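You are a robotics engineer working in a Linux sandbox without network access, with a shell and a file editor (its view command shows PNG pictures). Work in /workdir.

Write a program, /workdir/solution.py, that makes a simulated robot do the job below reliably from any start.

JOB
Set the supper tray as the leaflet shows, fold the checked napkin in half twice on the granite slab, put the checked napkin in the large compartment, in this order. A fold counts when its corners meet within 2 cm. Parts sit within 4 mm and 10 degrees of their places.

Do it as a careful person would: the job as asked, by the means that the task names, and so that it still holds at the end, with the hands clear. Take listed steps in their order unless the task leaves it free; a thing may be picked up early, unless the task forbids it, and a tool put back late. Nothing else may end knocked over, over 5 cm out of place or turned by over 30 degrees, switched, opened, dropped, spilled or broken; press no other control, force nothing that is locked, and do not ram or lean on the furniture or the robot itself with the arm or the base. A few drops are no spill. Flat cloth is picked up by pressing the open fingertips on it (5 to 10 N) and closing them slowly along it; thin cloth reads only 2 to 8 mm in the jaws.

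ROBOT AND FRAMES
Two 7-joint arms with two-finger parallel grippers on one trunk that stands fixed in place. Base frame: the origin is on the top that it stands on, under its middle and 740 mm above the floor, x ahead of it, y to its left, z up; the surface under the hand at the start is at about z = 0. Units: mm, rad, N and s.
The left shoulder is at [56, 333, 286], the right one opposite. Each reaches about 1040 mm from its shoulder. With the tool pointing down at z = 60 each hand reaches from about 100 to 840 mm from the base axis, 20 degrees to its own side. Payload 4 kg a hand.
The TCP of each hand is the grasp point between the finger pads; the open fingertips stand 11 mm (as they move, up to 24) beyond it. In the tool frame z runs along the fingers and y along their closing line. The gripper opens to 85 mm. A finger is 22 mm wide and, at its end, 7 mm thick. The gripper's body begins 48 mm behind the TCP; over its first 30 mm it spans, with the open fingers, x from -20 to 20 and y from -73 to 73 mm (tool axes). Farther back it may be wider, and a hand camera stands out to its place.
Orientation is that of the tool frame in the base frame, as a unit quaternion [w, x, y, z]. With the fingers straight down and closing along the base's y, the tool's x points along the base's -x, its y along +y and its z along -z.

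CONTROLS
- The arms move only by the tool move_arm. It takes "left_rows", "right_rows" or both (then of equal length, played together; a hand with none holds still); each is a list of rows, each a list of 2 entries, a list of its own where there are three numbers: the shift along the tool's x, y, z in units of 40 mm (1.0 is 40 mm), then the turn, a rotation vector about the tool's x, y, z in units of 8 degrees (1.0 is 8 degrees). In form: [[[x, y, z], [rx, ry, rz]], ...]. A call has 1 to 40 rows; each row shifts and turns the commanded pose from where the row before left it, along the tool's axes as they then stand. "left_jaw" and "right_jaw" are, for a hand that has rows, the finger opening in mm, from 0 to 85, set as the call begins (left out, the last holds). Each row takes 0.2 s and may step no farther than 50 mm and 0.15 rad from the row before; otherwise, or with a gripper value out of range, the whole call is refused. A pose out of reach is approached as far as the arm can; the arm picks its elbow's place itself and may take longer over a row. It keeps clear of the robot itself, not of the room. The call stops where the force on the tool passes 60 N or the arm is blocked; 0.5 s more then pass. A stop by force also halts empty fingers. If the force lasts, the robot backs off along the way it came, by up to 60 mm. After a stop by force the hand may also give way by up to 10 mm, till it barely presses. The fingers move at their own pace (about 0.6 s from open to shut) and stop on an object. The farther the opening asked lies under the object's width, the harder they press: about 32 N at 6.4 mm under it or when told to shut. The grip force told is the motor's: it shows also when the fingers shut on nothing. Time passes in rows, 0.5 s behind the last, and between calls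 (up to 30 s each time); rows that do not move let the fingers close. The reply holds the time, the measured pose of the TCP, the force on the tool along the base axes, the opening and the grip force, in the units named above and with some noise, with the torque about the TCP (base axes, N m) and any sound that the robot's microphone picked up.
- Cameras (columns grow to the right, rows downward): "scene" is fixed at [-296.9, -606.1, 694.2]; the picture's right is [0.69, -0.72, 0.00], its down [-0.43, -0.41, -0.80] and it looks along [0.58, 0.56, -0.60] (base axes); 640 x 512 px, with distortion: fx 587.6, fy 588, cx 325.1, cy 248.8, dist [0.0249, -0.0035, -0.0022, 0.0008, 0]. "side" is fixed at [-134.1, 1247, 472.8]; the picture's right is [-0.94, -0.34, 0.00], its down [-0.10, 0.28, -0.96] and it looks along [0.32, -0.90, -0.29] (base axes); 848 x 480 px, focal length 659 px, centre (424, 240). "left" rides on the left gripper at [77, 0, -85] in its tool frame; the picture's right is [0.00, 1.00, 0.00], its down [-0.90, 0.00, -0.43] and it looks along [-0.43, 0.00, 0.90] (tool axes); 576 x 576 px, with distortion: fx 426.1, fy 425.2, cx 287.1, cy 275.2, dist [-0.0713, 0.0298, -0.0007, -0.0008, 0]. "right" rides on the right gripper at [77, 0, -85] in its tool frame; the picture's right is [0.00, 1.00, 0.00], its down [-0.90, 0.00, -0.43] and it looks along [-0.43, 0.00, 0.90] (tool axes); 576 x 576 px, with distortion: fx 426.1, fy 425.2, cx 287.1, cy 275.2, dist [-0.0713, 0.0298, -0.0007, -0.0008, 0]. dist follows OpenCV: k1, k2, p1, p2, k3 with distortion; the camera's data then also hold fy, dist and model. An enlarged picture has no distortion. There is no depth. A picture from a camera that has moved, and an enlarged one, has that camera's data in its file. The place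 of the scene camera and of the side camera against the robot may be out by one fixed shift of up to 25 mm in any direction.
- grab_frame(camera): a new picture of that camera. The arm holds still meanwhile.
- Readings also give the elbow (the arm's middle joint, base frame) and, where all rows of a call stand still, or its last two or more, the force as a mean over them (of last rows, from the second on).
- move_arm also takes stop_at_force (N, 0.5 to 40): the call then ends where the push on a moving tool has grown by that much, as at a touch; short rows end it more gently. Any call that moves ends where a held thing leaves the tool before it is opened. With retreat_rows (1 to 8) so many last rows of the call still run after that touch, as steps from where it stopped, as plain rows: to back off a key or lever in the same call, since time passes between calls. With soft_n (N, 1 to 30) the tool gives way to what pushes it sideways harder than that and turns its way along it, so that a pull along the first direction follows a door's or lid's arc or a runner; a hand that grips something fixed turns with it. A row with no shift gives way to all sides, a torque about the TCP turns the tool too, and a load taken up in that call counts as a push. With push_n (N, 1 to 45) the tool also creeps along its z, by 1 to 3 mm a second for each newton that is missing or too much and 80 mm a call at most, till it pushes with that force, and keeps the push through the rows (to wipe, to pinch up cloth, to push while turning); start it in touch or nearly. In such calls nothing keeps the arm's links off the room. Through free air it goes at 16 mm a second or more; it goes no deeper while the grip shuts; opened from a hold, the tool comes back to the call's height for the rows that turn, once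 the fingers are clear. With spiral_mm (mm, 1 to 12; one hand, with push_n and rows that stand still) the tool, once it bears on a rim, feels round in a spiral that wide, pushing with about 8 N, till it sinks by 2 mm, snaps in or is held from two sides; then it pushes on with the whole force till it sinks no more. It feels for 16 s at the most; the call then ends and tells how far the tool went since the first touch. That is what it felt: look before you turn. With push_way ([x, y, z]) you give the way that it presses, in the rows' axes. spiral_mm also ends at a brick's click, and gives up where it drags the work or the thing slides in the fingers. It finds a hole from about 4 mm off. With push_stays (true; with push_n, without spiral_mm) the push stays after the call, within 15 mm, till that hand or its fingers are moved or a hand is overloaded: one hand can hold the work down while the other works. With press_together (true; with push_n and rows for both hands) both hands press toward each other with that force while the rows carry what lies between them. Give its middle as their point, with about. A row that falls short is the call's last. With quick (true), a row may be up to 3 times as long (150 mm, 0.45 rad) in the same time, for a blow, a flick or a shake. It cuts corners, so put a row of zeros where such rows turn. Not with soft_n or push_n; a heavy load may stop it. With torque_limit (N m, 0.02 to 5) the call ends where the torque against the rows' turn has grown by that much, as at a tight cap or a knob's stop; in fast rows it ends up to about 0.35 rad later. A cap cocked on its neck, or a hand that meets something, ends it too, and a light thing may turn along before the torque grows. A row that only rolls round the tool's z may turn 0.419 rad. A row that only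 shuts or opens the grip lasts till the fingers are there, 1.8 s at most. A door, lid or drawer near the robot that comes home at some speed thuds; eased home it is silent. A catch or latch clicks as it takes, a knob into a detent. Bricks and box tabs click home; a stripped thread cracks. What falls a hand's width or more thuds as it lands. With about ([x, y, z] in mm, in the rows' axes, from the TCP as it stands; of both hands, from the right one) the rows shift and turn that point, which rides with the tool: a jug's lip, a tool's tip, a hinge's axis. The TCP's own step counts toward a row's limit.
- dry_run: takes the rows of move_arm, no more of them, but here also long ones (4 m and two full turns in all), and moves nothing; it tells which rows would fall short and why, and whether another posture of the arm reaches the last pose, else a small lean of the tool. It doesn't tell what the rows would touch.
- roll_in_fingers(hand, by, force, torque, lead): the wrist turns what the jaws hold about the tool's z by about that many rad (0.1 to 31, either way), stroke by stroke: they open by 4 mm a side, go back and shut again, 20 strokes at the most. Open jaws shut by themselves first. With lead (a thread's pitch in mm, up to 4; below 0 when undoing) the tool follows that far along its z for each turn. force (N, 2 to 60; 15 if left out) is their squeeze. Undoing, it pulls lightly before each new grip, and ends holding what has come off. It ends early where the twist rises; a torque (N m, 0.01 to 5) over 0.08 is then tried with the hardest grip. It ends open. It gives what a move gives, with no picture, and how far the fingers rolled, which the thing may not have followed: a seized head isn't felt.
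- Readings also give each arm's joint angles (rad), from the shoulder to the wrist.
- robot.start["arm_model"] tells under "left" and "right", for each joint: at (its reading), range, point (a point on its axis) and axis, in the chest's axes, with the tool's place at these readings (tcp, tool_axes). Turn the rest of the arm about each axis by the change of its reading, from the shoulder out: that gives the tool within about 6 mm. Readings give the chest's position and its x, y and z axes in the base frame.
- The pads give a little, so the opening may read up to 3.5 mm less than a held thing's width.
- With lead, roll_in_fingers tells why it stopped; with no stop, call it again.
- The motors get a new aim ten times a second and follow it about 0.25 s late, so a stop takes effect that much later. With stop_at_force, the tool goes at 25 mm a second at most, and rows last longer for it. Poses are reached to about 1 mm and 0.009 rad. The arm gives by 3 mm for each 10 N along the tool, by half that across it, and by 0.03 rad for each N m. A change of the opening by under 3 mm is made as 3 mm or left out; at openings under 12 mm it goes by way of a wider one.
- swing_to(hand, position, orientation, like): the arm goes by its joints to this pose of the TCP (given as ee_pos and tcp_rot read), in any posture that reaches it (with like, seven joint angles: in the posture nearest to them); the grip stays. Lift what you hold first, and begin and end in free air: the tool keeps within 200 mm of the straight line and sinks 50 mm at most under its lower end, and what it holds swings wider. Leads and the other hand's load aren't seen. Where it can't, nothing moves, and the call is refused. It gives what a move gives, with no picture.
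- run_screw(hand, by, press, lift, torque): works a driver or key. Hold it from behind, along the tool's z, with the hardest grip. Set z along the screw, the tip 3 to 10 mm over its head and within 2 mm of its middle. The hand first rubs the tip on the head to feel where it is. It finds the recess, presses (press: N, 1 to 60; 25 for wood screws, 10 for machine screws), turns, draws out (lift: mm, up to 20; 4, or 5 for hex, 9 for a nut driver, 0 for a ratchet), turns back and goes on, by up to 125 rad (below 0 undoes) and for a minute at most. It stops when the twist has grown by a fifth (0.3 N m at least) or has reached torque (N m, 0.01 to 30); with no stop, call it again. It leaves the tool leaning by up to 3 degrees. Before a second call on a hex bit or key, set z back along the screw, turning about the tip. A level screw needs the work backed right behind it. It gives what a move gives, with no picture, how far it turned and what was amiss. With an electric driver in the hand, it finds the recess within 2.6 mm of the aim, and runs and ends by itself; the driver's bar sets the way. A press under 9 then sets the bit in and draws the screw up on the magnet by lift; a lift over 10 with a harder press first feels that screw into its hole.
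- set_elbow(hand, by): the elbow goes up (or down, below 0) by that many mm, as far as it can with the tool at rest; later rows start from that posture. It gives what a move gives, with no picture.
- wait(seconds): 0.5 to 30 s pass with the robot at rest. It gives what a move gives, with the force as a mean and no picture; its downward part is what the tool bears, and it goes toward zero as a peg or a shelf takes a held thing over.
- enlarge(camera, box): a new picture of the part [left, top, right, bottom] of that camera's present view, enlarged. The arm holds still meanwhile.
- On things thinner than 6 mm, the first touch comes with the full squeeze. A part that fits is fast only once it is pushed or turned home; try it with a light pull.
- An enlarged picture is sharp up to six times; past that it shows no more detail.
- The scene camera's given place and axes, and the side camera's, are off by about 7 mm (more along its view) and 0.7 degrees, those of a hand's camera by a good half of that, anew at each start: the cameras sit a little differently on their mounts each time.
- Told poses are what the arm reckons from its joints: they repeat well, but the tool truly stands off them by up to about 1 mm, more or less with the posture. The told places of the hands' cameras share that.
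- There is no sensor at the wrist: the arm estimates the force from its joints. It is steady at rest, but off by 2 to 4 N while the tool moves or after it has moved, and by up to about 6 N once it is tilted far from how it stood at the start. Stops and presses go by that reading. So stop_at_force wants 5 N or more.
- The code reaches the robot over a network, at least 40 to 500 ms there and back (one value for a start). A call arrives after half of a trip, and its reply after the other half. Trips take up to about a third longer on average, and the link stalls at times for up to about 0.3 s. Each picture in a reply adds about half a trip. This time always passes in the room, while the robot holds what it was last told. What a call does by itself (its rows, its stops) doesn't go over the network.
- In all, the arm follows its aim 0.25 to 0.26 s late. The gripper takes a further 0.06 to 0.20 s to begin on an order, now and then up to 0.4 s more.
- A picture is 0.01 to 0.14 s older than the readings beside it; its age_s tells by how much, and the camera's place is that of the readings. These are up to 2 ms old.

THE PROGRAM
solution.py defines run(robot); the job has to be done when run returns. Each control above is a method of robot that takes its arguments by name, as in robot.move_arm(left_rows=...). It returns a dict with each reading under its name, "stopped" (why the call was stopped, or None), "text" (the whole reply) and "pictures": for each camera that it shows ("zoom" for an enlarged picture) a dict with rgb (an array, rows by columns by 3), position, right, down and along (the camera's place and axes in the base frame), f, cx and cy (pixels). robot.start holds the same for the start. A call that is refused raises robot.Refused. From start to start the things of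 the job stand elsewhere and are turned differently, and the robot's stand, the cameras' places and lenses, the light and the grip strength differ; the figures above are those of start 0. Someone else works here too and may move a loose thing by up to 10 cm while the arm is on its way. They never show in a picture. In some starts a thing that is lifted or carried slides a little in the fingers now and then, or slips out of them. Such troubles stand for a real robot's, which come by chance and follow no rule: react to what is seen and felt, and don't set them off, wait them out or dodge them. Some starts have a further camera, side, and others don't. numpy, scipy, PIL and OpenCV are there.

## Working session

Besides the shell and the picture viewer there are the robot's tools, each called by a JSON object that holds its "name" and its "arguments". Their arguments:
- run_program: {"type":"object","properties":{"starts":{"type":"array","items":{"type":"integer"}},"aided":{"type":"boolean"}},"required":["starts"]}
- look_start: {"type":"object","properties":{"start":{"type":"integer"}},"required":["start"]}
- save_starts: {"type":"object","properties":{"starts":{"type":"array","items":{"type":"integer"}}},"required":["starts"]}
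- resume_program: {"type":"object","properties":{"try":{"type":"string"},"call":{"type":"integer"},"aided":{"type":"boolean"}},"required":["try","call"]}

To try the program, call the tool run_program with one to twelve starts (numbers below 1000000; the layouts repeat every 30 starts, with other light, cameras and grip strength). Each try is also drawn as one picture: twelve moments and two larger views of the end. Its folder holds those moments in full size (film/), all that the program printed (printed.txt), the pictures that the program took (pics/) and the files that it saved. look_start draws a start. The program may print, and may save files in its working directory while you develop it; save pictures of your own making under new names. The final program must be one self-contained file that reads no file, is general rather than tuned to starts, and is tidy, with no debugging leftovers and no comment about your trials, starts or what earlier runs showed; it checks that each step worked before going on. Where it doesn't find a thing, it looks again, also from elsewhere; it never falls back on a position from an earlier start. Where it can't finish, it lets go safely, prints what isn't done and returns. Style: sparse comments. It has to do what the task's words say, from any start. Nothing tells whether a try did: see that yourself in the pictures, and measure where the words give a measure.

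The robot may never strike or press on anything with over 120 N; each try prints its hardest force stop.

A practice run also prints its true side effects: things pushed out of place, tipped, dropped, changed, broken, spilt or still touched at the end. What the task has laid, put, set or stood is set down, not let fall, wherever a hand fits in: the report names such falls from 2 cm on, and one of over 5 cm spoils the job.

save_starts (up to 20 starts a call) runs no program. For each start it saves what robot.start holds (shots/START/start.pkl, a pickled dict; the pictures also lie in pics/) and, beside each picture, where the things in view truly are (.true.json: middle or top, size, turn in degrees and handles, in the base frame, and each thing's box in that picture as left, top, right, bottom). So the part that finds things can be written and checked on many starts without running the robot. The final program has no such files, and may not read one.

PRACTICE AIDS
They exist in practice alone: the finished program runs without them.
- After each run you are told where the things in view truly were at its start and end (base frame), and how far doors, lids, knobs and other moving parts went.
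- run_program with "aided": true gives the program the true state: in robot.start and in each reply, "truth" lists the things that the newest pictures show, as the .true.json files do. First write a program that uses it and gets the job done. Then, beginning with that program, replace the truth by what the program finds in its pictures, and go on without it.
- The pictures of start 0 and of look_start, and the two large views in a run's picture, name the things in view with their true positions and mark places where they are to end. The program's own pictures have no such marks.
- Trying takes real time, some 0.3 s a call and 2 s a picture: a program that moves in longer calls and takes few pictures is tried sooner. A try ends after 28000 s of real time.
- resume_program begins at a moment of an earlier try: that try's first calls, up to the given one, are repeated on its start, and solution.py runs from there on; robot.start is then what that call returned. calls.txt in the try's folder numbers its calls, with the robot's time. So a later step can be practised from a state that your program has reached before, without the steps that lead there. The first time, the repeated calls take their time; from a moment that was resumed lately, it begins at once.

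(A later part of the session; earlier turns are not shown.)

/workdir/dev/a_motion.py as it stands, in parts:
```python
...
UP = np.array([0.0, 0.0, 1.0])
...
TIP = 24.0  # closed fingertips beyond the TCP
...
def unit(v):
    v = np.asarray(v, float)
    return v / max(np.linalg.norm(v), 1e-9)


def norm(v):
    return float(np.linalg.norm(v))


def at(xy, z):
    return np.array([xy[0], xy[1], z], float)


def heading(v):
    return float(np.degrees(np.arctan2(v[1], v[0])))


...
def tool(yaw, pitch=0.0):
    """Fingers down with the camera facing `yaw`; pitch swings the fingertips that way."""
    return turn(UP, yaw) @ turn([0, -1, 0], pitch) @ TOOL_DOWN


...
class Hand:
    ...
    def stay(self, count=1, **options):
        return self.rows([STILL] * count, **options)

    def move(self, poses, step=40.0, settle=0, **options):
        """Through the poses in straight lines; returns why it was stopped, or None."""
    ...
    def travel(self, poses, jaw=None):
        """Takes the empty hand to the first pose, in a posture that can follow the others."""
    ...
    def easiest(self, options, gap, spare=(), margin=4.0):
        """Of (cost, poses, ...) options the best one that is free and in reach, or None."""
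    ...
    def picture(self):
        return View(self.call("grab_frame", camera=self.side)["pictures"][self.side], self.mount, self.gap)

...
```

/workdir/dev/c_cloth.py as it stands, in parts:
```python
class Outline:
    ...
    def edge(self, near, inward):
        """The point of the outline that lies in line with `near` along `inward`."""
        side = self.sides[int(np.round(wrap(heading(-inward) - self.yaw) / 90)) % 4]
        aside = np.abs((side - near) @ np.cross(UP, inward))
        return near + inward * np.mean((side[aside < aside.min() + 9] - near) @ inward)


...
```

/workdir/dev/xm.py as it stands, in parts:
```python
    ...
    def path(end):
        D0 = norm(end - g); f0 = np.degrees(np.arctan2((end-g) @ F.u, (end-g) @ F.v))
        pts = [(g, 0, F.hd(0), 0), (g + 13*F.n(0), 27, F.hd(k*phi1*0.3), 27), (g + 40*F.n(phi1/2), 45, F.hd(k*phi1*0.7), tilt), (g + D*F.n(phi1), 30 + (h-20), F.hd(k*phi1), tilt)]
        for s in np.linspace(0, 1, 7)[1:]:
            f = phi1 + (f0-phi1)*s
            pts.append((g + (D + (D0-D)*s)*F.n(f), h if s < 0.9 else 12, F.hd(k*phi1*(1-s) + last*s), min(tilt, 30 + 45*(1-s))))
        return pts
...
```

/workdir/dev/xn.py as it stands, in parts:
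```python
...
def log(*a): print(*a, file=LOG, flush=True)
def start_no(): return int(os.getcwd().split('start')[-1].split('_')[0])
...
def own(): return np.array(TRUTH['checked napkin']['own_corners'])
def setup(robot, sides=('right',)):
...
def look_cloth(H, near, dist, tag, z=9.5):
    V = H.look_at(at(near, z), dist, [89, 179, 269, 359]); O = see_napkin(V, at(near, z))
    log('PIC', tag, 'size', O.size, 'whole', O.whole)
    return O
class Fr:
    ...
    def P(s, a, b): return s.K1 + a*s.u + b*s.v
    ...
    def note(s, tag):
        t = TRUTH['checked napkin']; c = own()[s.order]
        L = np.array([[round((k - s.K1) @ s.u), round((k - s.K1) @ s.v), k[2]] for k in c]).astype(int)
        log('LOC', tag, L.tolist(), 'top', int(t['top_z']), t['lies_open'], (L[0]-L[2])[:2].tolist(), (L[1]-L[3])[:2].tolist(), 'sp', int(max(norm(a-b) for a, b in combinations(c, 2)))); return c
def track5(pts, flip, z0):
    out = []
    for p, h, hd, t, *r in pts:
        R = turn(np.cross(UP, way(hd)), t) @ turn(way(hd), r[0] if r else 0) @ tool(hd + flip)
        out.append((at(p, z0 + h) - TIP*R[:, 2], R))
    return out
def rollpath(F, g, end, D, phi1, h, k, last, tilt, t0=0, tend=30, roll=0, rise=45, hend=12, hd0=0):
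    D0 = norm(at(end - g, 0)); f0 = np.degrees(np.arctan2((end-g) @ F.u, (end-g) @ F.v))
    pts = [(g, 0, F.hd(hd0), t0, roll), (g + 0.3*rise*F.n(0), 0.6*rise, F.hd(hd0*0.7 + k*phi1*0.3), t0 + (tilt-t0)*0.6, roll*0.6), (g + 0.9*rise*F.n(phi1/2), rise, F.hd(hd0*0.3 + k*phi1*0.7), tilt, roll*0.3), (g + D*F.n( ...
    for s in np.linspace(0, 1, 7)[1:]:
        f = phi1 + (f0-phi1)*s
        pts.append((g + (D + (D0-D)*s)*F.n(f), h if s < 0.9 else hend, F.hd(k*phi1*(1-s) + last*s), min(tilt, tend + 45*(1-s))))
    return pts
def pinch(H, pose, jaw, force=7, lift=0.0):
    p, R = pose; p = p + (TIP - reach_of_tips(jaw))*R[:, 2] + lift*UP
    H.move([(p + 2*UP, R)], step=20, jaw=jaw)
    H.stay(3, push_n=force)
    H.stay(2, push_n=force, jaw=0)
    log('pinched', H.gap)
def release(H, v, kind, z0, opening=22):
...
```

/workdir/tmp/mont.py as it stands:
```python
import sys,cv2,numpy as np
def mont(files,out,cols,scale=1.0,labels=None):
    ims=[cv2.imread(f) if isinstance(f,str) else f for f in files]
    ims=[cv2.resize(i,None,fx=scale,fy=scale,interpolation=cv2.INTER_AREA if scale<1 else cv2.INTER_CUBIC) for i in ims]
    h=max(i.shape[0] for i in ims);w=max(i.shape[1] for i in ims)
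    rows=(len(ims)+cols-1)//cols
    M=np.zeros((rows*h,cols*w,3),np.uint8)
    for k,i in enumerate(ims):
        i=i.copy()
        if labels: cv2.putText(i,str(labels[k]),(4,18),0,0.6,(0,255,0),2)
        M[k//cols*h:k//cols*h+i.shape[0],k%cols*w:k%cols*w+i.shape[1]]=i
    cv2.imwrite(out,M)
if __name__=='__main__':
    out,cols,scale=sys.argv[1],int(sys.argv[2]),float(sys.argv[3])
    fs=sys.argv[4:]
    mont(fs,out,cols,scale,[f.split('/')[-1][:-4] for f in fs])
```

```bash
cd /workdir; cat runs/017_start3271/log.txt | cut -c1-260 | tail -14; echo; cat runs/017_start3241/log.txt | cut -c1-260 | tail -22; cat tmp/runm.py; python tmp/runm.py 017 3241,3271,3331,3361 4,5,6 400 6
```

```text
25.6 move_arm right {'right_rows': 13, 'right_jaw': 85.0} -> [315.4, -805.5, 427.4] F [-0.9, -0.5, -1.3] T [-0.06, 0.23, -0.02] gap 85.3 0.1 q [1.43, -0.78, 1.64, 0.86, 0.73, 1.83, 0.66]  real 5.0
PIC flat size [321.6 319.7] whole True
variant off 0
variant tilt 45
28.3 move_arm right {'right_rows': 4} -> [286.1, -752.8, 427.6] F [-1.8, -0.5, -2.5] T [-0.17, -0.02, 0.12] gap 85.3 0.0 q [1.46, -0.69, 1.69, 0.97, 0.75, 1.95, 0.58]  real 3.2
37.7 swing_to right {} -> [219.4, -783.6, 350.0] F [-0.9, -0.2, -0.6] T [-0.06, 0.19, -0.06] gap 85.3 0.1 q [-1.82, 0.66, -1.22, 1.18, 0.62, 1.68, 0.71]  real 11.3
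40.5 move_arm right {'right_rows': 9, 'right_jaw': 26.0} -> [277.8, -946.7, 84.8] F [-0.3, -1.3, -0.2] T [0.17, 0.35, -0.05] gap 26.0 0.1 q [-1.54, 1.19, -0.96, 0.89, 0.89, 1.38, 0.78]  real 4.0
42.0 move_arm right {'right_rows': 3, 'right_jaw': 26.0} -> [275.9, -946.5, 34.2] F [-1.4, 0.3, 0.1] T [0.01, -0.05, 0.03] gap 26.0 0.1 q [-1.54, 1.26, -0.96, 0.92, 0.93, 1.32, 0.77]  real 2.7
43.4 move_arm right {'right_rows': 3, 'push_n': 7} -> [275.7, -946.8, 32.7] F [-0.2, 0.6, 6.5] T [0.11, 0.19, 0.09] gap 26.5 0.5 q [-1.55, 1.26, -0.96, 0.92, 0.93, 1.31, 0.77]  real 3.7
44.9 move_arm right {'right_rows': 2, 'push_n': 7, 'right_jaw': 0.0} -> [276.6, -946.9, 32.9] F [-1.2, 1.0, 7.3] T [-0.09, -0.05, 0.09] gap 0.0 22.0 q [-1.54, 1.26, -0.95, 0.92, 0.93, 1.31, 0.77]  real 5.0
pinched 0.0
PIC grip
47.4 move_arm right {'right_rows': 1, 'right_jaw': 26.0} -> [276.6, -946.9, 32.9] F [-0.2, -0.1, 0.0] T [-0.1, 0.21, 0.0] gap 26.0 0.1 q [-1.54, 1.26, -0.95, 0.92, 0.93, 1.31, 0.77]  real 5.0
LOC missed

25.0 move_arm right {'right_rows': 13, 'right_jaw': 85.0} -> [316.0, -804.7, 430.4] F [0.2, 2.1, -0.6] T [-0.12, -0.05, 0.06] gap 85.0 0.1 q [1.45, -0.66, 1.96, 0.86, 0.47, 1.75, 0.79]  real 4.6
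PIC flat size [322.2 320. ] whole True
variant off 0
variant tilt 45
27.5 move_arm right {'right_rows': 4} -> [288.7, -752.2, 431.2] F [-1.9, -1.4, -1.0] T [0.29, -0.42, -0.08] gap 85.0 0.0 q [1.53, -0.57, 2.03, 0.95, 0.54, 1.87, 0.73]  real 1.9
36.9 swing_to right {} -> [220.6, -782.4, 349.8] F [0.3, 1.2, -0.2] T [-0.11, 0.15, -0.1] gap 85.0 0.0 q [-1.81, 0.65, -1.19, 1.18, 0.6, 1.67, 0.72]  real 10.3
39.5 move_arm right {'right_rows': 9, 'right_jaw': 36.0} -> [278.6, -941.0, 84.5] F [-0.1, 0.5, -1.8] T [0.05, 0.09, -0.06] gap 36.3 0.1 q [-1.54, 1.18, -0.96, 0.91, 0.88, 1.38, 0.78]  real 3.4
40.9 move_arm right {'right_rows': 3, 'right_jaw': 36.0} -> [276.0, -940.8, 33.0] F [0.9, 0.0, 1.8] T [0.16, 0.12, -0.06] gap 36.3 0.0 q [-1.55, 1.24, -0.92, 0.97, 0.9, 1.28, 0.75]  real 2.2
42.2 move_arm right {'right_rows': 3, 'push_n': 7} -> [276.6, -941.3, 31.9] F [-0.4, -0.3, 6.1] T [0.4, 0.08, -0.06] gap 36.7 1.0 q [-1.54, 1.24, -0.92, 0.96, 0.9, 1.27, 0.76]  real 3.0
43.8 move_arm right {'right_rows': 2, 'push_n': 7, 'right_jaw': 0.0} -> [277.6, -942.1, 32.9] F [0.9, 0.4, 6.9] T [0.21, 0.0, -0.05] gap 2.0 26.8 q [-1.54, 1.24, -0.92, 0.96, 0.9, 1.27, 0.76]  real 5.1
pinched 2.0
PIC grip
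48.6 move_arm right {'right_rows': 14} -> [361.0, -786.2, 53.1] F [-0.4, -0.7, -1.3] T [0.25, 0.15, -0.18] gap 2.0 26.7 q [-0.72, 1.04, -0.23, 1.39, 1.0, 1.28, -0.89]  real 20.4
LOC mid [[82, 209, 44], [325, 19, 24], [-18, 301, 9], [305, 312, 9]] top 47 0.74 [100, -92] [20, -293] sp 444
51.7 move_arm right {'right_rows': 12} -> [270.2, -679.4, 42.8] F [1.6, 1.0, -0.1] T [0.18, 0.11, -0.25] gap 2.0 26.9 q [-0.96, 0.66, -0.23, 2.41, 2.19, 0.57, -1.26]  real 16.6
PIC held
LOC held [[-5, 239, 33], [287, 206, 9], [-19, 301, 9], [305, 312, 9]] top 35 0.51 [14, -62] [-18, -106] sp 324
54.0 move_arm right {'right_rows': 1, 'right_jaw': 22.0} -> [270.9, -679.4, 42.6] F [1.0, 1.0, 0.0] T [0.18, 0.05, -0.12] gap 21.8 0.0 q [-0.96, 0.66, -0.23, 2.41, 2.18, 0.57, -1.26]  real 7.2
55.9 move_arm right {'right_rows': 4} -> [269.7, -666.8, 134.3] F [1.5, 0.1, -2.6] T [-0.18, 0.22, -0.17] gap 21.8 0.1 q [-0.76, 0.32, -0.0, 2.38, 1.46, 0.34, -0.53]  real 6.6
60.2 move_arm right {'right_rows': 11, 'right_jaw': 85.0} -> [318.2, -735.6, 379.8] F [-0.4, 0.8, -0.7] T [-0.03, -0.04, 0.01] gap 85.0 0.0 q [-1.65, 0.43, -0.83, 1.25, 0.12, 1.44, 0.88]  real 4.7
PIC one size [318.4 152.4] whole True
LOC one [[-12, 296, 18], [287, 206, 9], [-19, 301, 9], [305, 312, 9]] top 35 0.51 [7, -5] [-18, -106] sp 324
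import sys,glob; sys.path.insert(0,'/workdir/tmp')
from mont import mont
import cv2
# usage: runm.py run starts(comma) indices(comma) size
run,starts,idx,size=sys.argv[1],sys.argv[2].split(','),[int(i) for i in sys.argv[3].split(',')],int(sys.argv[4])
cols=int(sys.argv[5]) if len(sys.argv)>5 else len(idx)
fs=[];L=[]
for s in starts:
    g=sorted(f for f in glob.glob(f'/workdir/runs/{run}_start{s}/pics/*.png') if '/000_' not in f)
    for i in idx:
        try: im=cv2.imread(g[i])
        except IndexError: im=cv2.imread(g[-1])*0
        fs.append(cv2.resize(im,(size,size*im.shape[0]//im.shape[1]),interpolation=cv2.INTER_AREA)); L.append(f'{s}:{i}')
mont(fs,'/workdir/tmp/m1.png',cols,1.0,L)
```

View /workdir/tmp/m1.png

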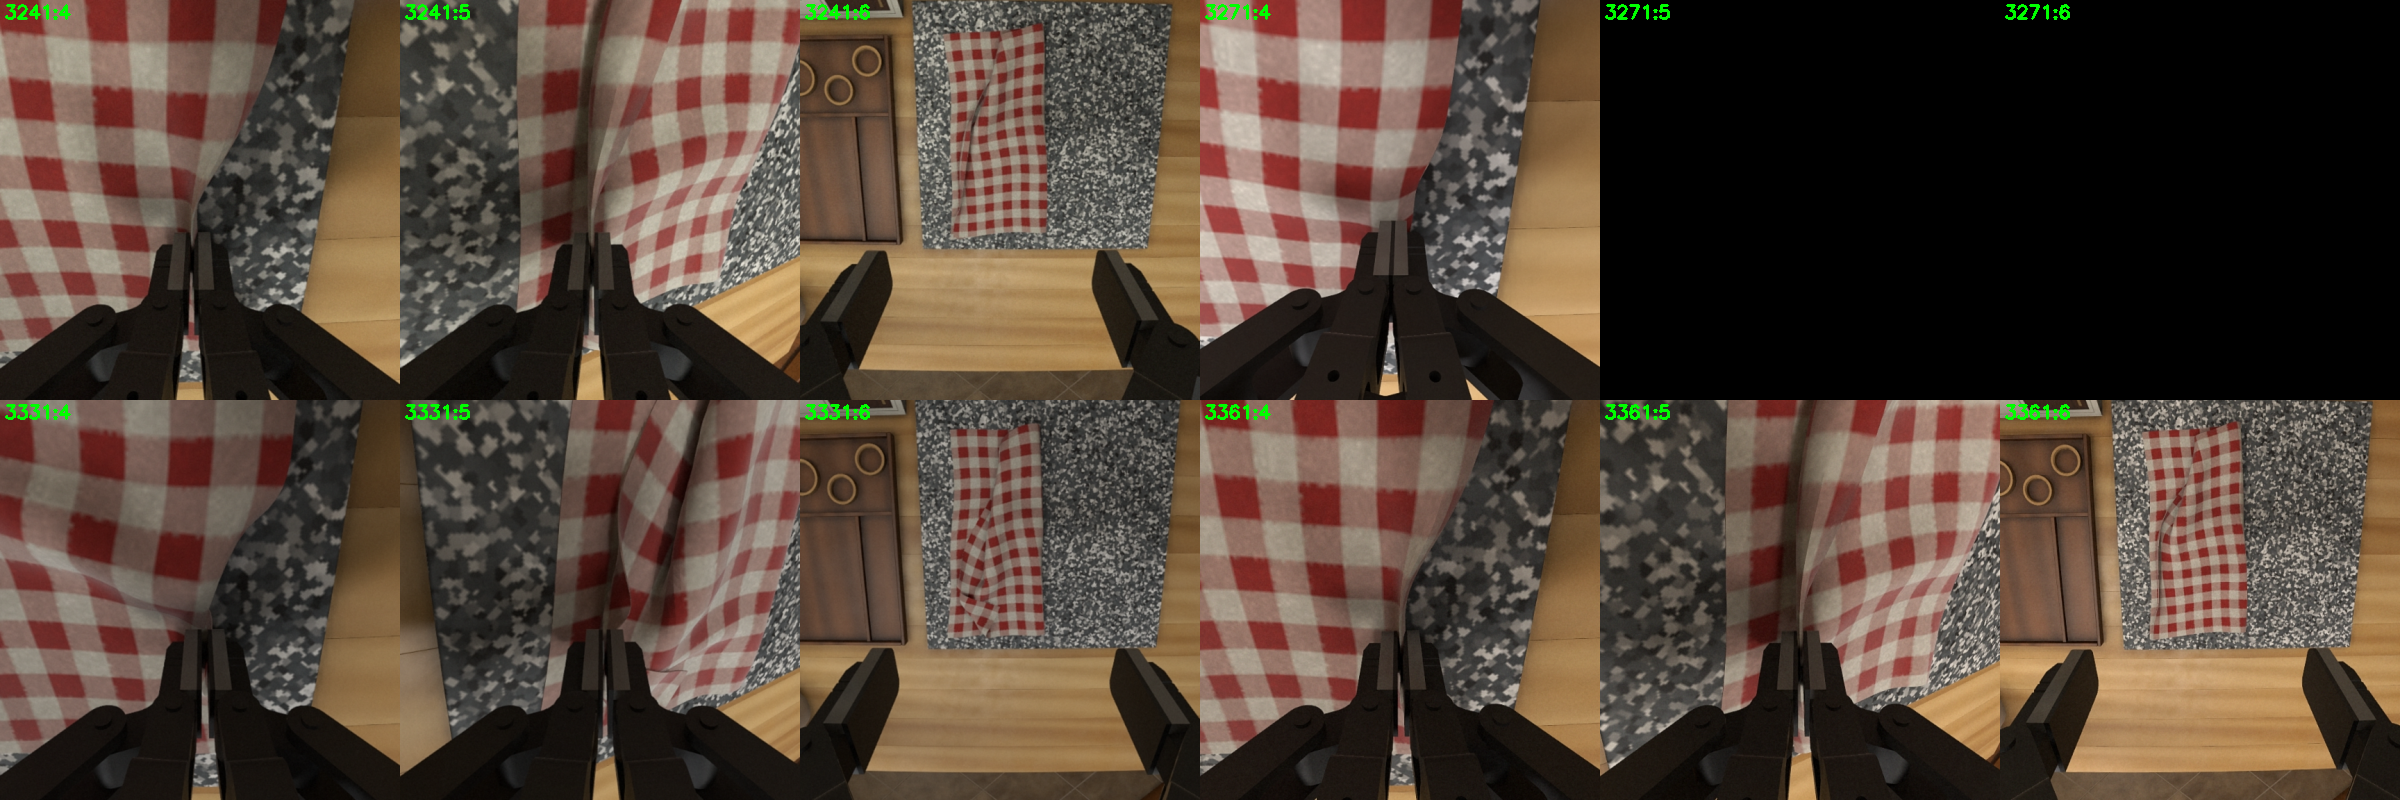

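```bash
cd /workdir; wc -c dev/x*.py | tr '\n' ' '; echo; for i in 1 2 3 4 5 6 7 8 9 10 11 12 13; do echo "--- x$i"; grep -nE "^(V|VAR|V1|V2|VARIANTS)[A-Za-z0-9_]* *=|^#|^    #" dev/x$i.py | cut -c1-330 | head -6; done; ls runs | sed 's/_start.*//' | uniq -c | tr '\n' ' '
```

```text
 1527 dev/x1.py  4073 dev/x10.py  3307 dev/x11.py  3891 dev/x12.py  2635 dev/x13.py  3080 dev/x14.py  1008 dev/x2.py   848 dev/x3.py   965 dev/x4.py  1123 dev/x5.py  1482 dev/x6.py  1681 dev/x7.py  1980 dev/x8.py  2178 dev/x9.py  9615 dev/xl.py  4383 dev/xlib.py  2952 dev/xm.py  5235 dev/xn.py 51963 total 
--- x1
5:    # fingertip reach at several openings, on the table
--- x2
--- x3
5:    # close_dir, height, tilt, second close offset, second height, second tilt
--- x4
--- x5
--- x6
--- x7
1:VAR = [(75, 25, 20, 45, 1, 1), (75, 25, 40, 45, 1, 1), (100, 20, 20, 45, 1, 1), (100, 20, 40, 45, 1, 1), (100, 30, 30, 45, 1, 1), (100, 10, 30, 45, 1, 0.6),
--- x8
1:VAR = [(35, 28, 14, 45, 45), (45, 28, 14, 45, 45), (55, 28, 14, 45, 45), (65, 28, 14, 45, 45), (45, 28, 22, 45, 45), (45, 28, 14, 45, 28),
3:VAR2 = [(45, 20, 20, 45, 40), (60, 15, 20, 45, 40), (75, 0, 25, 45, 45), (45, 25, 30, 45, 45), (30, 20, 20, 45, 40)]
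--- x9
1:VAR = [('roll', 75, 24, 20, 2, 0), ('roll', 90, 22, 20, 2, 0), ('roll', 105, 20, 20, 2, 0), ('roll', 60, 26, 20, 2, -25), ('roll', 75, 24, 20, 2, -25), ('roll', 90, 22, 20, 2.5, 0),
--- x10
--- x11
--- x12
1:V = [('edge', 0, 0, 58, 10), ('edge', 0, -4, 58, 10), ('edge', 0, -8, 45, 15), ('edge', 1, -4, 58, 10), ('edge', 0, -5, 75, 0),
--- x13
      1 003       1 004       6 005       6 006       8 007       6 008      10 009      12 010      10 011      12 012      12 013      12 014      12 015       6 016      12 017 
```

```bash
cd /workdir; cat dev/x2.py | head -70; for r in 004 005 006; do for d in $(ls -d runs/${r}_start* | head -12); do echo -n "$d: "; grep -hE "variant|LOC" $d/log.txt $d/printed.txt 2>/dev/null | tail -2 | cut -c1-150 | tr '\n' ';'; echo; done; done
```

```text
def run(robot):
    b = B(robot); h = 'right'; s = start_no(); t0 = time.time(); print('T0', t0)
    C = nap(b); NL, NR, FR, FL = C
    ey = unit(FL-FR); ex = unit(FR-NR); mid = C.mean(0)
    view = lambda: (b.zoom_at('scene', mid + [0, 0, 40], 560), nap(b))
    V = {3: (10, 14, 0, 100, 45), 4: (12, 10, 90, 100, 60), 5: (13, 13, -45, 140, 0), 12: (161, 12, 90, 50, 70), 33: (80, 12, 90, 120, 60), 35: (13, 13, 45, 50, 45)}[s]
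    ix, iy, yaw, H, tilt = V
    g = FR - ix*ex + iy*ey; e = FL - ix*ex - iy*ey
    R = down(yaw)
    if yaw == 90: R = down(-90)
    pinch(b, h, g, R, jaw=36)
    b.pic(h)
    tips, Rs = arc(g, e, H, R, tilt, zend=25 if yaw != 0 else 35)
    W = tipway(tips, Rs)
    for i in range(0, 20, 5):
        b.path(h, W[i:i+5]); view()
    b.pic(h)
    b.still(h, 2, jaw=25)
    p, R = b.pose(h)
    b.path(h, [(p - 25*R[:, 2], R), (p - 25*R[:, 2] + [0, 0, 80], R)], step=20)
    b.go(h, [mid[0]+20, mid[1], 300], down(0, -25), jaw=85)
    b.pic(h); view()
    print('T1', time.time())
runs/004_start3: 
runs/005_start12: 
runs/005_start3: 
runs/005_start33: 
runs/005_start35: 
runs/005_start4: 
runs/005_start5: 
runs/006_start12: 
runs/006_start3: 
runs/006_start33: 
runs/006_start35: 
runs/006_start4: 
runs/006_start5: 
```

```bash
cd /workdir; cat dev/x3.py dev/x4.py; for r in 005 006 007; do for d in $(ls -d runs/${r}_start*); do echo "$d: "; cat $d/log.txt $d/printed.txt 2>/dev/null | grep -iE "NAP|corners|pinch" | tail -1 | cut -c1-170; done; done; python - <<'E'
import sys,glob,cv2; sys.path.insert(0,'/workdir/tmp')
from mont import mont
fs=[];L=[]
for r in ('005','006'):
  for d in sorted(glob.glob(f'/workdir/runs/{r}_start*')):
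    g=sorted(f for f in glob.glob(d+'/pics/*right*.png') if '/000_' not in f)
    fs.append(cv2.resize(cv2.imread(g[-1]),(330,330),interpolation=cv2.INTER_AREA)); L.append(d[-11:])
mont(fs,'/workdir/tmp/m1.png',6,1.0,L)
E
```

```text
def run(robot):
    H = Hand(robot, dict(robot.start), 'right'); s = start_no()
    C = nap(H); NL, NR, FR, FL = C; mid = C.mean(0)
    ey = unit(FL-FR); ex = unit(FR-NR)
    # close_dir, height, tilt, second close offset, second height, second tilt
    cd, H1, t1, H2, t2 = {3: (90, 100, 40, 100, 40), 4: (45, 120, 0, 120, 0), 5: (135, 70, 40, 70, 40), 33: (45, 70, 30, 140, 30), 35: (0, 100, 40, 60, 40), 12: (135, 120, 40, 120, 40)}[s]
    g = FR - 12*ex + 12*ey; e = FL - 12*ex - 12*ey
    carry(H, g, e, cd, H1, t1, mid=mid)
    C = overview(H, mid, 'one'); NL, NR, FR, FL = C
    a, b = unit(FR - NR), unit(NL - NR)
    inn = unit(at(a + b, 0))
    g = NR + 17*inn; e = NL + 12*ex - 12*ey
    carry(H, g, e, heading(inn) + (cd - 135), H2, t2, mid=mid, shots=('mid',))
    C = overview(H, mid, 'two')
    zoom_at(H, 'scene', mid + 40*UP, 560)
def run(robot):
    H = Hand(robot, dict(robot.start), 'right'); s = start_no()
    C = nap(H); NL, NR, FR, FL = C; mid = C.mean(0)
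    ey = unit(FL-FR); ex = unit(FR-NR)
    if s in (3, 4, 5, 33, 35, 34):
        h, t, jaw = {3: (45, 45, 36), 4: (70, 45, 36), 5: (70, 45, 70), 33: (100, 45, 36), 35: (30, 50, 36), 34: (55, 45, 70)}[s]
        g = (FR+NR)/2 + (jaw/2-4)*ey; e = (FL+NL)/2 - 10*ey
        run_profile(H, g, e, 88, [(h*0.3, h*0.6, t*0.6), (h*0.9, h, t), (130, h, t), (930, h, t), (1000, 18, t)], jaw=jaw, mid=mid, shots=(2, 3))
    elif s == 27:
        g = mid; e = mid + 300*ey
        run_profile(H, g, e, 88, [(0, 80, 0), (0, 175, 0), (30, 150, 10), (90, 80, 30), (160, 15, 40)], jaw=50, mid=mid, shots=(1, 2))
    elif s == 29:
        g = (FR+FL)/2 - 12*ex; e = g + 300*unit(ey + 0.5*ex)
        run_profile(H, g, e, 88, [(0, 160, 0), (-180, 370, 0), (-140, 300, 0), (100, 25, 0)], jaw=40, mid=mid, shots=(1, 2))
    C = overview(H, mid, 'one')
runs/005_start12: 
   NAP [[210.0, -433.0, 9.0], [302.0, -641.0, 9.0], [407.0, -680.0, 9.0], [533.0, -448.0, 9.0]] top 51.0 open 0.62 {}
runs/005_start3: 
   NAP [[224.0, -454.0, 9.0], [410.0, -705.0, 9.0], [531.0, -442.0, 24.0], [547.0, -457.0, 9.0]] top 41.0 open 0.56 {}
runs/005_start33: 
   NAP [[209.0, -422.0, 9.0], [202.0, -746.0, 9.0], [525.0, -759.0, 9.0], [532.0, -436.0, 9.0]] top 11.0 open 1.0 {}
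runs/005_start35: 
   NAP [[223.0, -458.0, 9.0], [351.0, -677.0, 9.0], [533.0, -442.0, 35.0], [543.0, -408.0, 9.0]] top 36.0 open 0.58 {}
runs/005_start4: 
   NAP [[209.0, -422.0, 9.0], [202.0, -746.0, 9.0], [525.0, -759.0, 9.0], [532.0, -436.0, 9.0]] top 11.0 open 1.0 {}
runs/005_start5: 
   NAP [[217.0, -463.0, 9.0], [410.0, -690.0, 9.0], [536.0, -455.0, 18.0], [538.0, -449.0, 9.0]] top 40.0 open 0.55 {}
runs/006_start12: 
NAP two [[214, -444, 9], [227, -514, 30], [526, -513, 10], [538, -455, 9]] top 36.0 open 0.5
runs/006_start3: 
NAP two [[221, -399, 9], [228, -472, 32], [509, -513, 11], [537, -465, 9]] top 36.0 open 0.5
runs/006_start33: 
NAP two [[212, -452, 9], [374, -679, 9], [520, -446, 51], [532, -428, 9]] top 51.0 open 0.53
runs/006_start35: 
NAP two [[194, -426, 9], [228, -481, 10], [491, -485, 10], [518, -425, 9]] top 27.0 open 0.46
runs/006_start4: 
NAP two [[217, -467, 9], [426, -701, 9], [539, -465, 10], [538, -448, 9]] top 43.0 open 0.54
runs/006_start5: 
NAP two [[210, -392, 9], [227, -497, 10], [503, -455, 18], [530, -437, 9]] top 53.0 open 0.45
runs/007_start27: 
NAP one [[311, -577, 9], [243, -588, 9], [491, -537, 11], [425, -575, 9]] top 43.0 open 0.33
runs/007_start29: 
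NAP one [[423, -751, 9], [371, -717, 9], [548, -544, 9], [482, -544, 9]] top 42.0 open 0.32
runs/007_start3: 
NAP one [[206, -440, 9], [340, -555, 12], [526, -416, 9], [529, -452, 9]] top 24.0 open 0.53
runs/007_start33: 
NAP one [[204, -447, 9], [338, -568, 19], [410, -557, 17], [527, -462, 9]] top 39.0 open 0.45
runs/007_start34: 
NAP one [[209, -450, 9], [313, -544, 12], [442, -533, 12], [531, -471, 9]] top 39.0 open 0.44
runs/007_start35: 
NAP one [[220, -392, 9], [267, -515, 9], [449, -552, 19], [538, -453, 9]] top 58.0 open 0.46
runs/007_start4: 
NAP one [[205, -440, 9], [328, -543, 18], [446, -555, 11], [529, -453, 9]] top 38.0 open 0.46
runs/007_start5: 
NAP one [[207, -455, 9], [306, -539, 10], [456, -535, 10], [530, -471, 9]] top 35.0 open 0.46
```

View /workdir/tmp/m1.png

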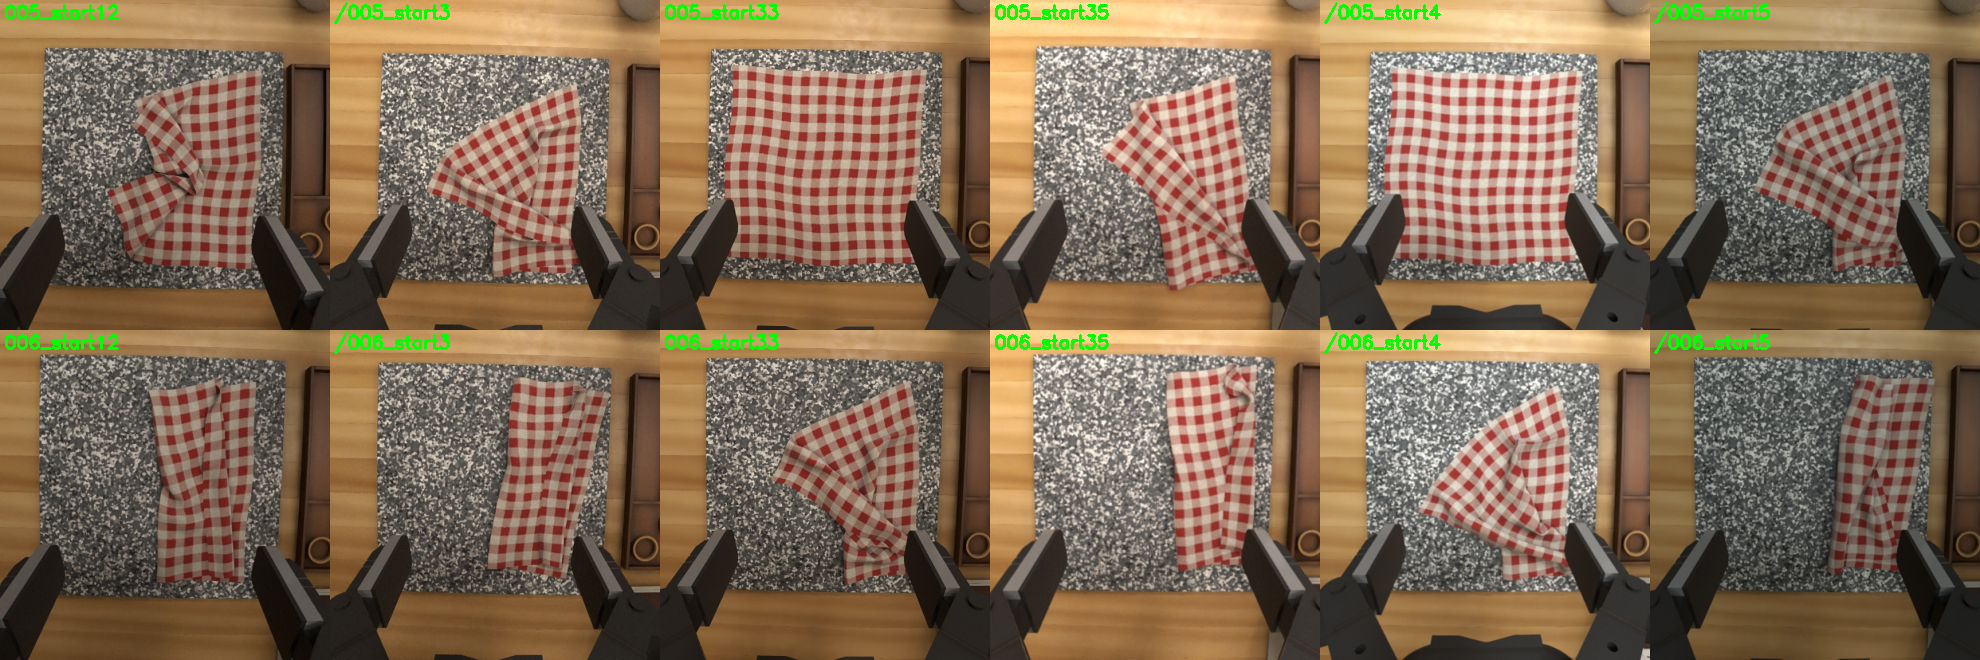

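```bash
cd /workdir; cat tmp/build.sh tmp/mk.sh; cat > dev/x15.py <<'E'
# fold 1: jaw, overlap, t0, last, short, sweep height
V1 = [(36, 0, 0, -15, .96, 8), (44, -6, -1.5, -15, .96, 8), (38, 6, 0, -8, .96, 5), (38, 6, 0, -8, .96, 9), (38, 6, 0, -8, .96, 13), (44, -3, -1.5, -20, .96, 5),
      (40, 0, 0, -20, .96, 8), (40, -2, 0, -15, .96, 8), (38, 0, 0, -20, .93, 8), (50, -10, -1.5, -15, .96, 8), (36, 0, 0, -20, .96, 5), (38, 0, -1, -15, .93, 11)]
# fold 2: jaw, overlap, t0, a, phi, release
V2 = [(38, 1, 0, 45, 12, 45), (46, -6, -3, 45, 12, 45), (38, 1, 0, 45, 12, 0), (46, -6, -3, 45, 12, 0), (40, 1, -1.5, 30, 18, 45), (44, 4, 0, 45, 12, 45),
      (46, -6, -3, 30, 18, 0), (40, 1, -1.5, 62, 5, 45), (52, -10, -3, 62, 5, 0), (40, -1, -2, 45, 20, 0), (60, 2, 0, 45, 12, 55), (42, 2, -1, 45, 12, 0)]
def fold(H, F, g, m, jaw, a, phi, last, rel, z, target, t0=0, tilts=(45, 38, 30, 22, 15), hd0=0, short=1.0, h=20):
    D = 2*((161.5 - m - 2)*np.cos(np.radians(phi)) - a*np.sin(np.radians(phi)))*short
    path = lambda end, tilt, f: track5(rollpath(F, g, end, D, phi, h, 2, last, tilt, t0, min(30, tilt), hd0=hd0), f, z)
    end = target() - 18*F.u - 20*F.v
    pre = lambda W: [(W[0][0] + 50*UP, W[0][1])] + W
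    b = H.easiest([(0.02*(45 - t), pre(path(end, t, f)), t, f) for t in tilts for f in (90, -90)], jaw, spare=('table',))
    if b is None: log('LOC unreachable'); return False
    W, tilt, fl = b[1:]
    log('variant tilt', tilt)
    H.travel(W, jaw=jaw)
    pinch(H, W[1], jaw); H.picture(); log('PIC grip'); F.note('pinch')
    if H.gap < 1.2: H.stay(1, jaw=jaw); log('LOC missed'); return False
    if H.move(W[2:5], step=25): log('LOC slipped'); return False
    F.note('mid')
    W = path(target(), tilt, fl)
    H.move(W[4:], step=25); F.note('held')
    release(H, F.v, rel, z)
    return True
def sweeps(H, F, strokes, z):
    hd = heading(F.v)
    def path(f):
        R = tool(hd + f); out = []
        for a, b in strokes:
            out += [(at(a, z + 45) + TIP*UP, R), (at(a, z) + TIP*UP, R), (at(b, z) + TIP*UP, R), (at(b, z + 45) + TIP*UP, R)]
        return out
    b = H.easiest([(0, path(f)) for f in (90, -90)], 0, spare=('table',))
    if b is None: log('LOC unreachable sweep'); return
    H.travel(b[1], jaw=0)
    for i in range(len(strokes)):
        H.move(b[1][4*i:4*i + 4], step=22, jaw=0); F.note('swept')
def run(robot):
    hands, slab = setup(robot); H = hands['right']; s = start_no(); i = (s//30) % 12
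    jaw, over, t0, last, short, hs = V1[i]; log('variant', V1[i], V2[i])
    O = look_cloth(H, slab, 520, 'flat')
    order = [1, 2, 0, 3]
    K = own()[order]; u = unit(at(K[1]-K[0], 0)); v = at(K[2]-K[0], 0); v = unit(v - (v @ u)*u)
    F = Fr(K[0], u, v, order); a = 74
    e = at(O.edge(F.P(a, 0), v), 0); g = e + (jaw/2 + over)*v; m = 38 + max(over - 2, 0)
    log('variant off', round((e - F.K1) @ v, 1))
    if not fold(H, F, g, m, jaw, a, 24, last, 0, 9.5 - 0.3*(t0 < 0), lambda: at(own()[order[2]], 0) + (a + 4)*u + (8 - m)*v, t0, short=short): return
    O = look_cloth(H, slab + 70*v, 470, 'one', 10.5); K1, K2, K3, K4 = F.note('one')
    uu = unit(at(K4 - K3, 0))
    sweeps(H, F, [(K3 + t*uu - 95*v, K3 + t*uu + 12*v) for t in (30, 160, 295)], 10 + hs)
    O = look_cloth(H, slab + 70*v, 470, 'one swept', 10.5); K1, K2, K3, K4 = F.note('final1')
    if norm(K1-K3) > 30: return
    jaw, over, t0, a, phi, rel = V2[i]
    v2 = unit(at(K4-K3, 0)); u2 = unit(-v - (-v @ v2)*v2); G = Fr(K3, u2, v2, order)
    goal = lambda: at(own()[[order[1], order[3]]].mean(0) if norm(K2 - K4) < 30 else own()[order[3]], 0)
    e = at(O.edge(G.P(a, 0), v2), 0); g = e + (jaw/2 + over)*v2; m = 38 + max(jaw + over - 42, 0); off = (e - G.K1) @ v2
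    log('variant off', round(off, 1))
    if fold(H, G, g, m, jaw, a, phi, -8, rel, 10.5 - (t0 < -1), lambda: goal() + a*u2 + (8 - m - off)*v2, t0, short=0.85, h=25):
        look_cloth(H, goal() + 80*u2 - 80*v2, 400, 'two', 12); G.note('two')
        c = goal(); sweeps(H, G, [(c + t*u2 - 85*v2, c + t*u2 + 12*v2) for t in (25,)], 12 + hs)
        look_cloth(H, goal() + 80*u2 - 80*v2, 400, 'two swept', 12); G.note('final2')
E
bash tmp/build.sh x15; bash tmp/mk.sh 3601 2>&1 | tail -5; grep -E "LOC|variant" tmp/mk_start3601/log.txt | cut -c1-100 | head -30
```

```text
#!/bin/bash
cd /workdir; cat dev/a_motion.py dev/b_view.py dev/c_cloth.py dev/xn.py dev/$1.py > solution.py
#!/bin/bash
cd /workdir; for s in "$@"; do echo -n "$s: "; python3 tmp/mock.py $s 2>&1 | tail -3 | tr '\n' ' ' | cut -c1-400; grep -E "^(variant|LOC (one|two|end|unre|miss))|swing" tmp/mk_start$s/log.txt | sed -E 's/^[0-9.]+ swing.*/swing/; s/\[\[.*//' | cut -c1-50 | tr '\n' ';'; echo; done
3601: cpu 1.9 rows 330 
variant (36, 0, 0, -15, 0.96, 8) (38, 1, 0, 45, 12;swing;variant off -10.9;variant tilt 45;swing;LOC one ;swing;variant off 1.9;variant tilt 22;LOC two ;
variant (36, 0, 0, -15, 0.96, 8) (38, 1, 0, 45, 12, 45)
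variant off -10.9
variant tilt 45
LOC pinch [[0, 0, 9], [323, 0, 9], [-7, 324, 9], [316, 324, 9]] top 11 1.0 [7, -324] [7, -324] sp 46
LOC mid [[0, 0, 9], [323, 0, 9], [-7, 324, 9], [316, 324, 9]] top 11 1.0 [7, -324] [7, -324] sp 462
LOC held [[0, 0, 9], [323, 0, 9], [-7, 324, 9], [316, 324, 9]] top 11 1.0 [7, -324] [7, -324] sp 462
LOC one [[-6, 304, 9], [317, 304, 9], [-6, 304, 9], [317, 304, 9]] top 11 1.0 [0, 0] [0, 0] sp 323
LOC swept [[-6, 304, 9], [317, 304, 9], [-6, 304, 9], [317, 304, 9]] top 11 1.0 [0, 0] [0, 0] sp 323
LOC swept [[-6, 304, 9], [317, 304, 9], [-6, 304, 9], [317, 304, 9]] top 11 1.0 [0, 0] [0, 0] sp 323
LOC swept [[-6, 304, 9], [317, 304, 9], [-6, 304, 9], [317, 304, 9]] top 11 1.0 [0, 0] [0, 0] sp 323
LOC final1 [[-6, 304, 9], [317, 304, 9], [-6, 304, 9], [317, 304, 9]] top 11 1.0 [0, 0] [0, 0] sp 32
variant off 1.9
variant tilt 22
LOC pinch [[0, 0, 9], [0, 323, 9], [0, 0, 9], [0, 323, 9]] top 11 1.0 [0, 0] [0, 0] sp 323
LOC mid [[0, 0, 9], [0, 323, 9], [0, 0, 9], [0, 323, 9]] top 11 1.0 [0, 0] [0, 0] sp 323
LOC held [[0, 0, 9], [0, 323, 9], [0, 0, 9], [0, 323, 9]] top 11 1.0 [0, 0] [0, 0] sp 323
LOC two [[1, 303, 9], [1, 303, 9], [1, 303, 9], [1, 303, 9]] top 11 1.0 [0, 0] [0, 0] sp 0
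LOC swept [[1, 303, 9], [1, 303, 9], [1, 303, 9], [1, 303, 9]] top 11 1.0 [0, 0] [0, 0] sp 0
LOC final2 [[1, 303, 9], [1, 303, 9], [1, 303, 9], [1, 303, 9]] top 11 1.0 [0, 0] [0, 0] sp 0
```

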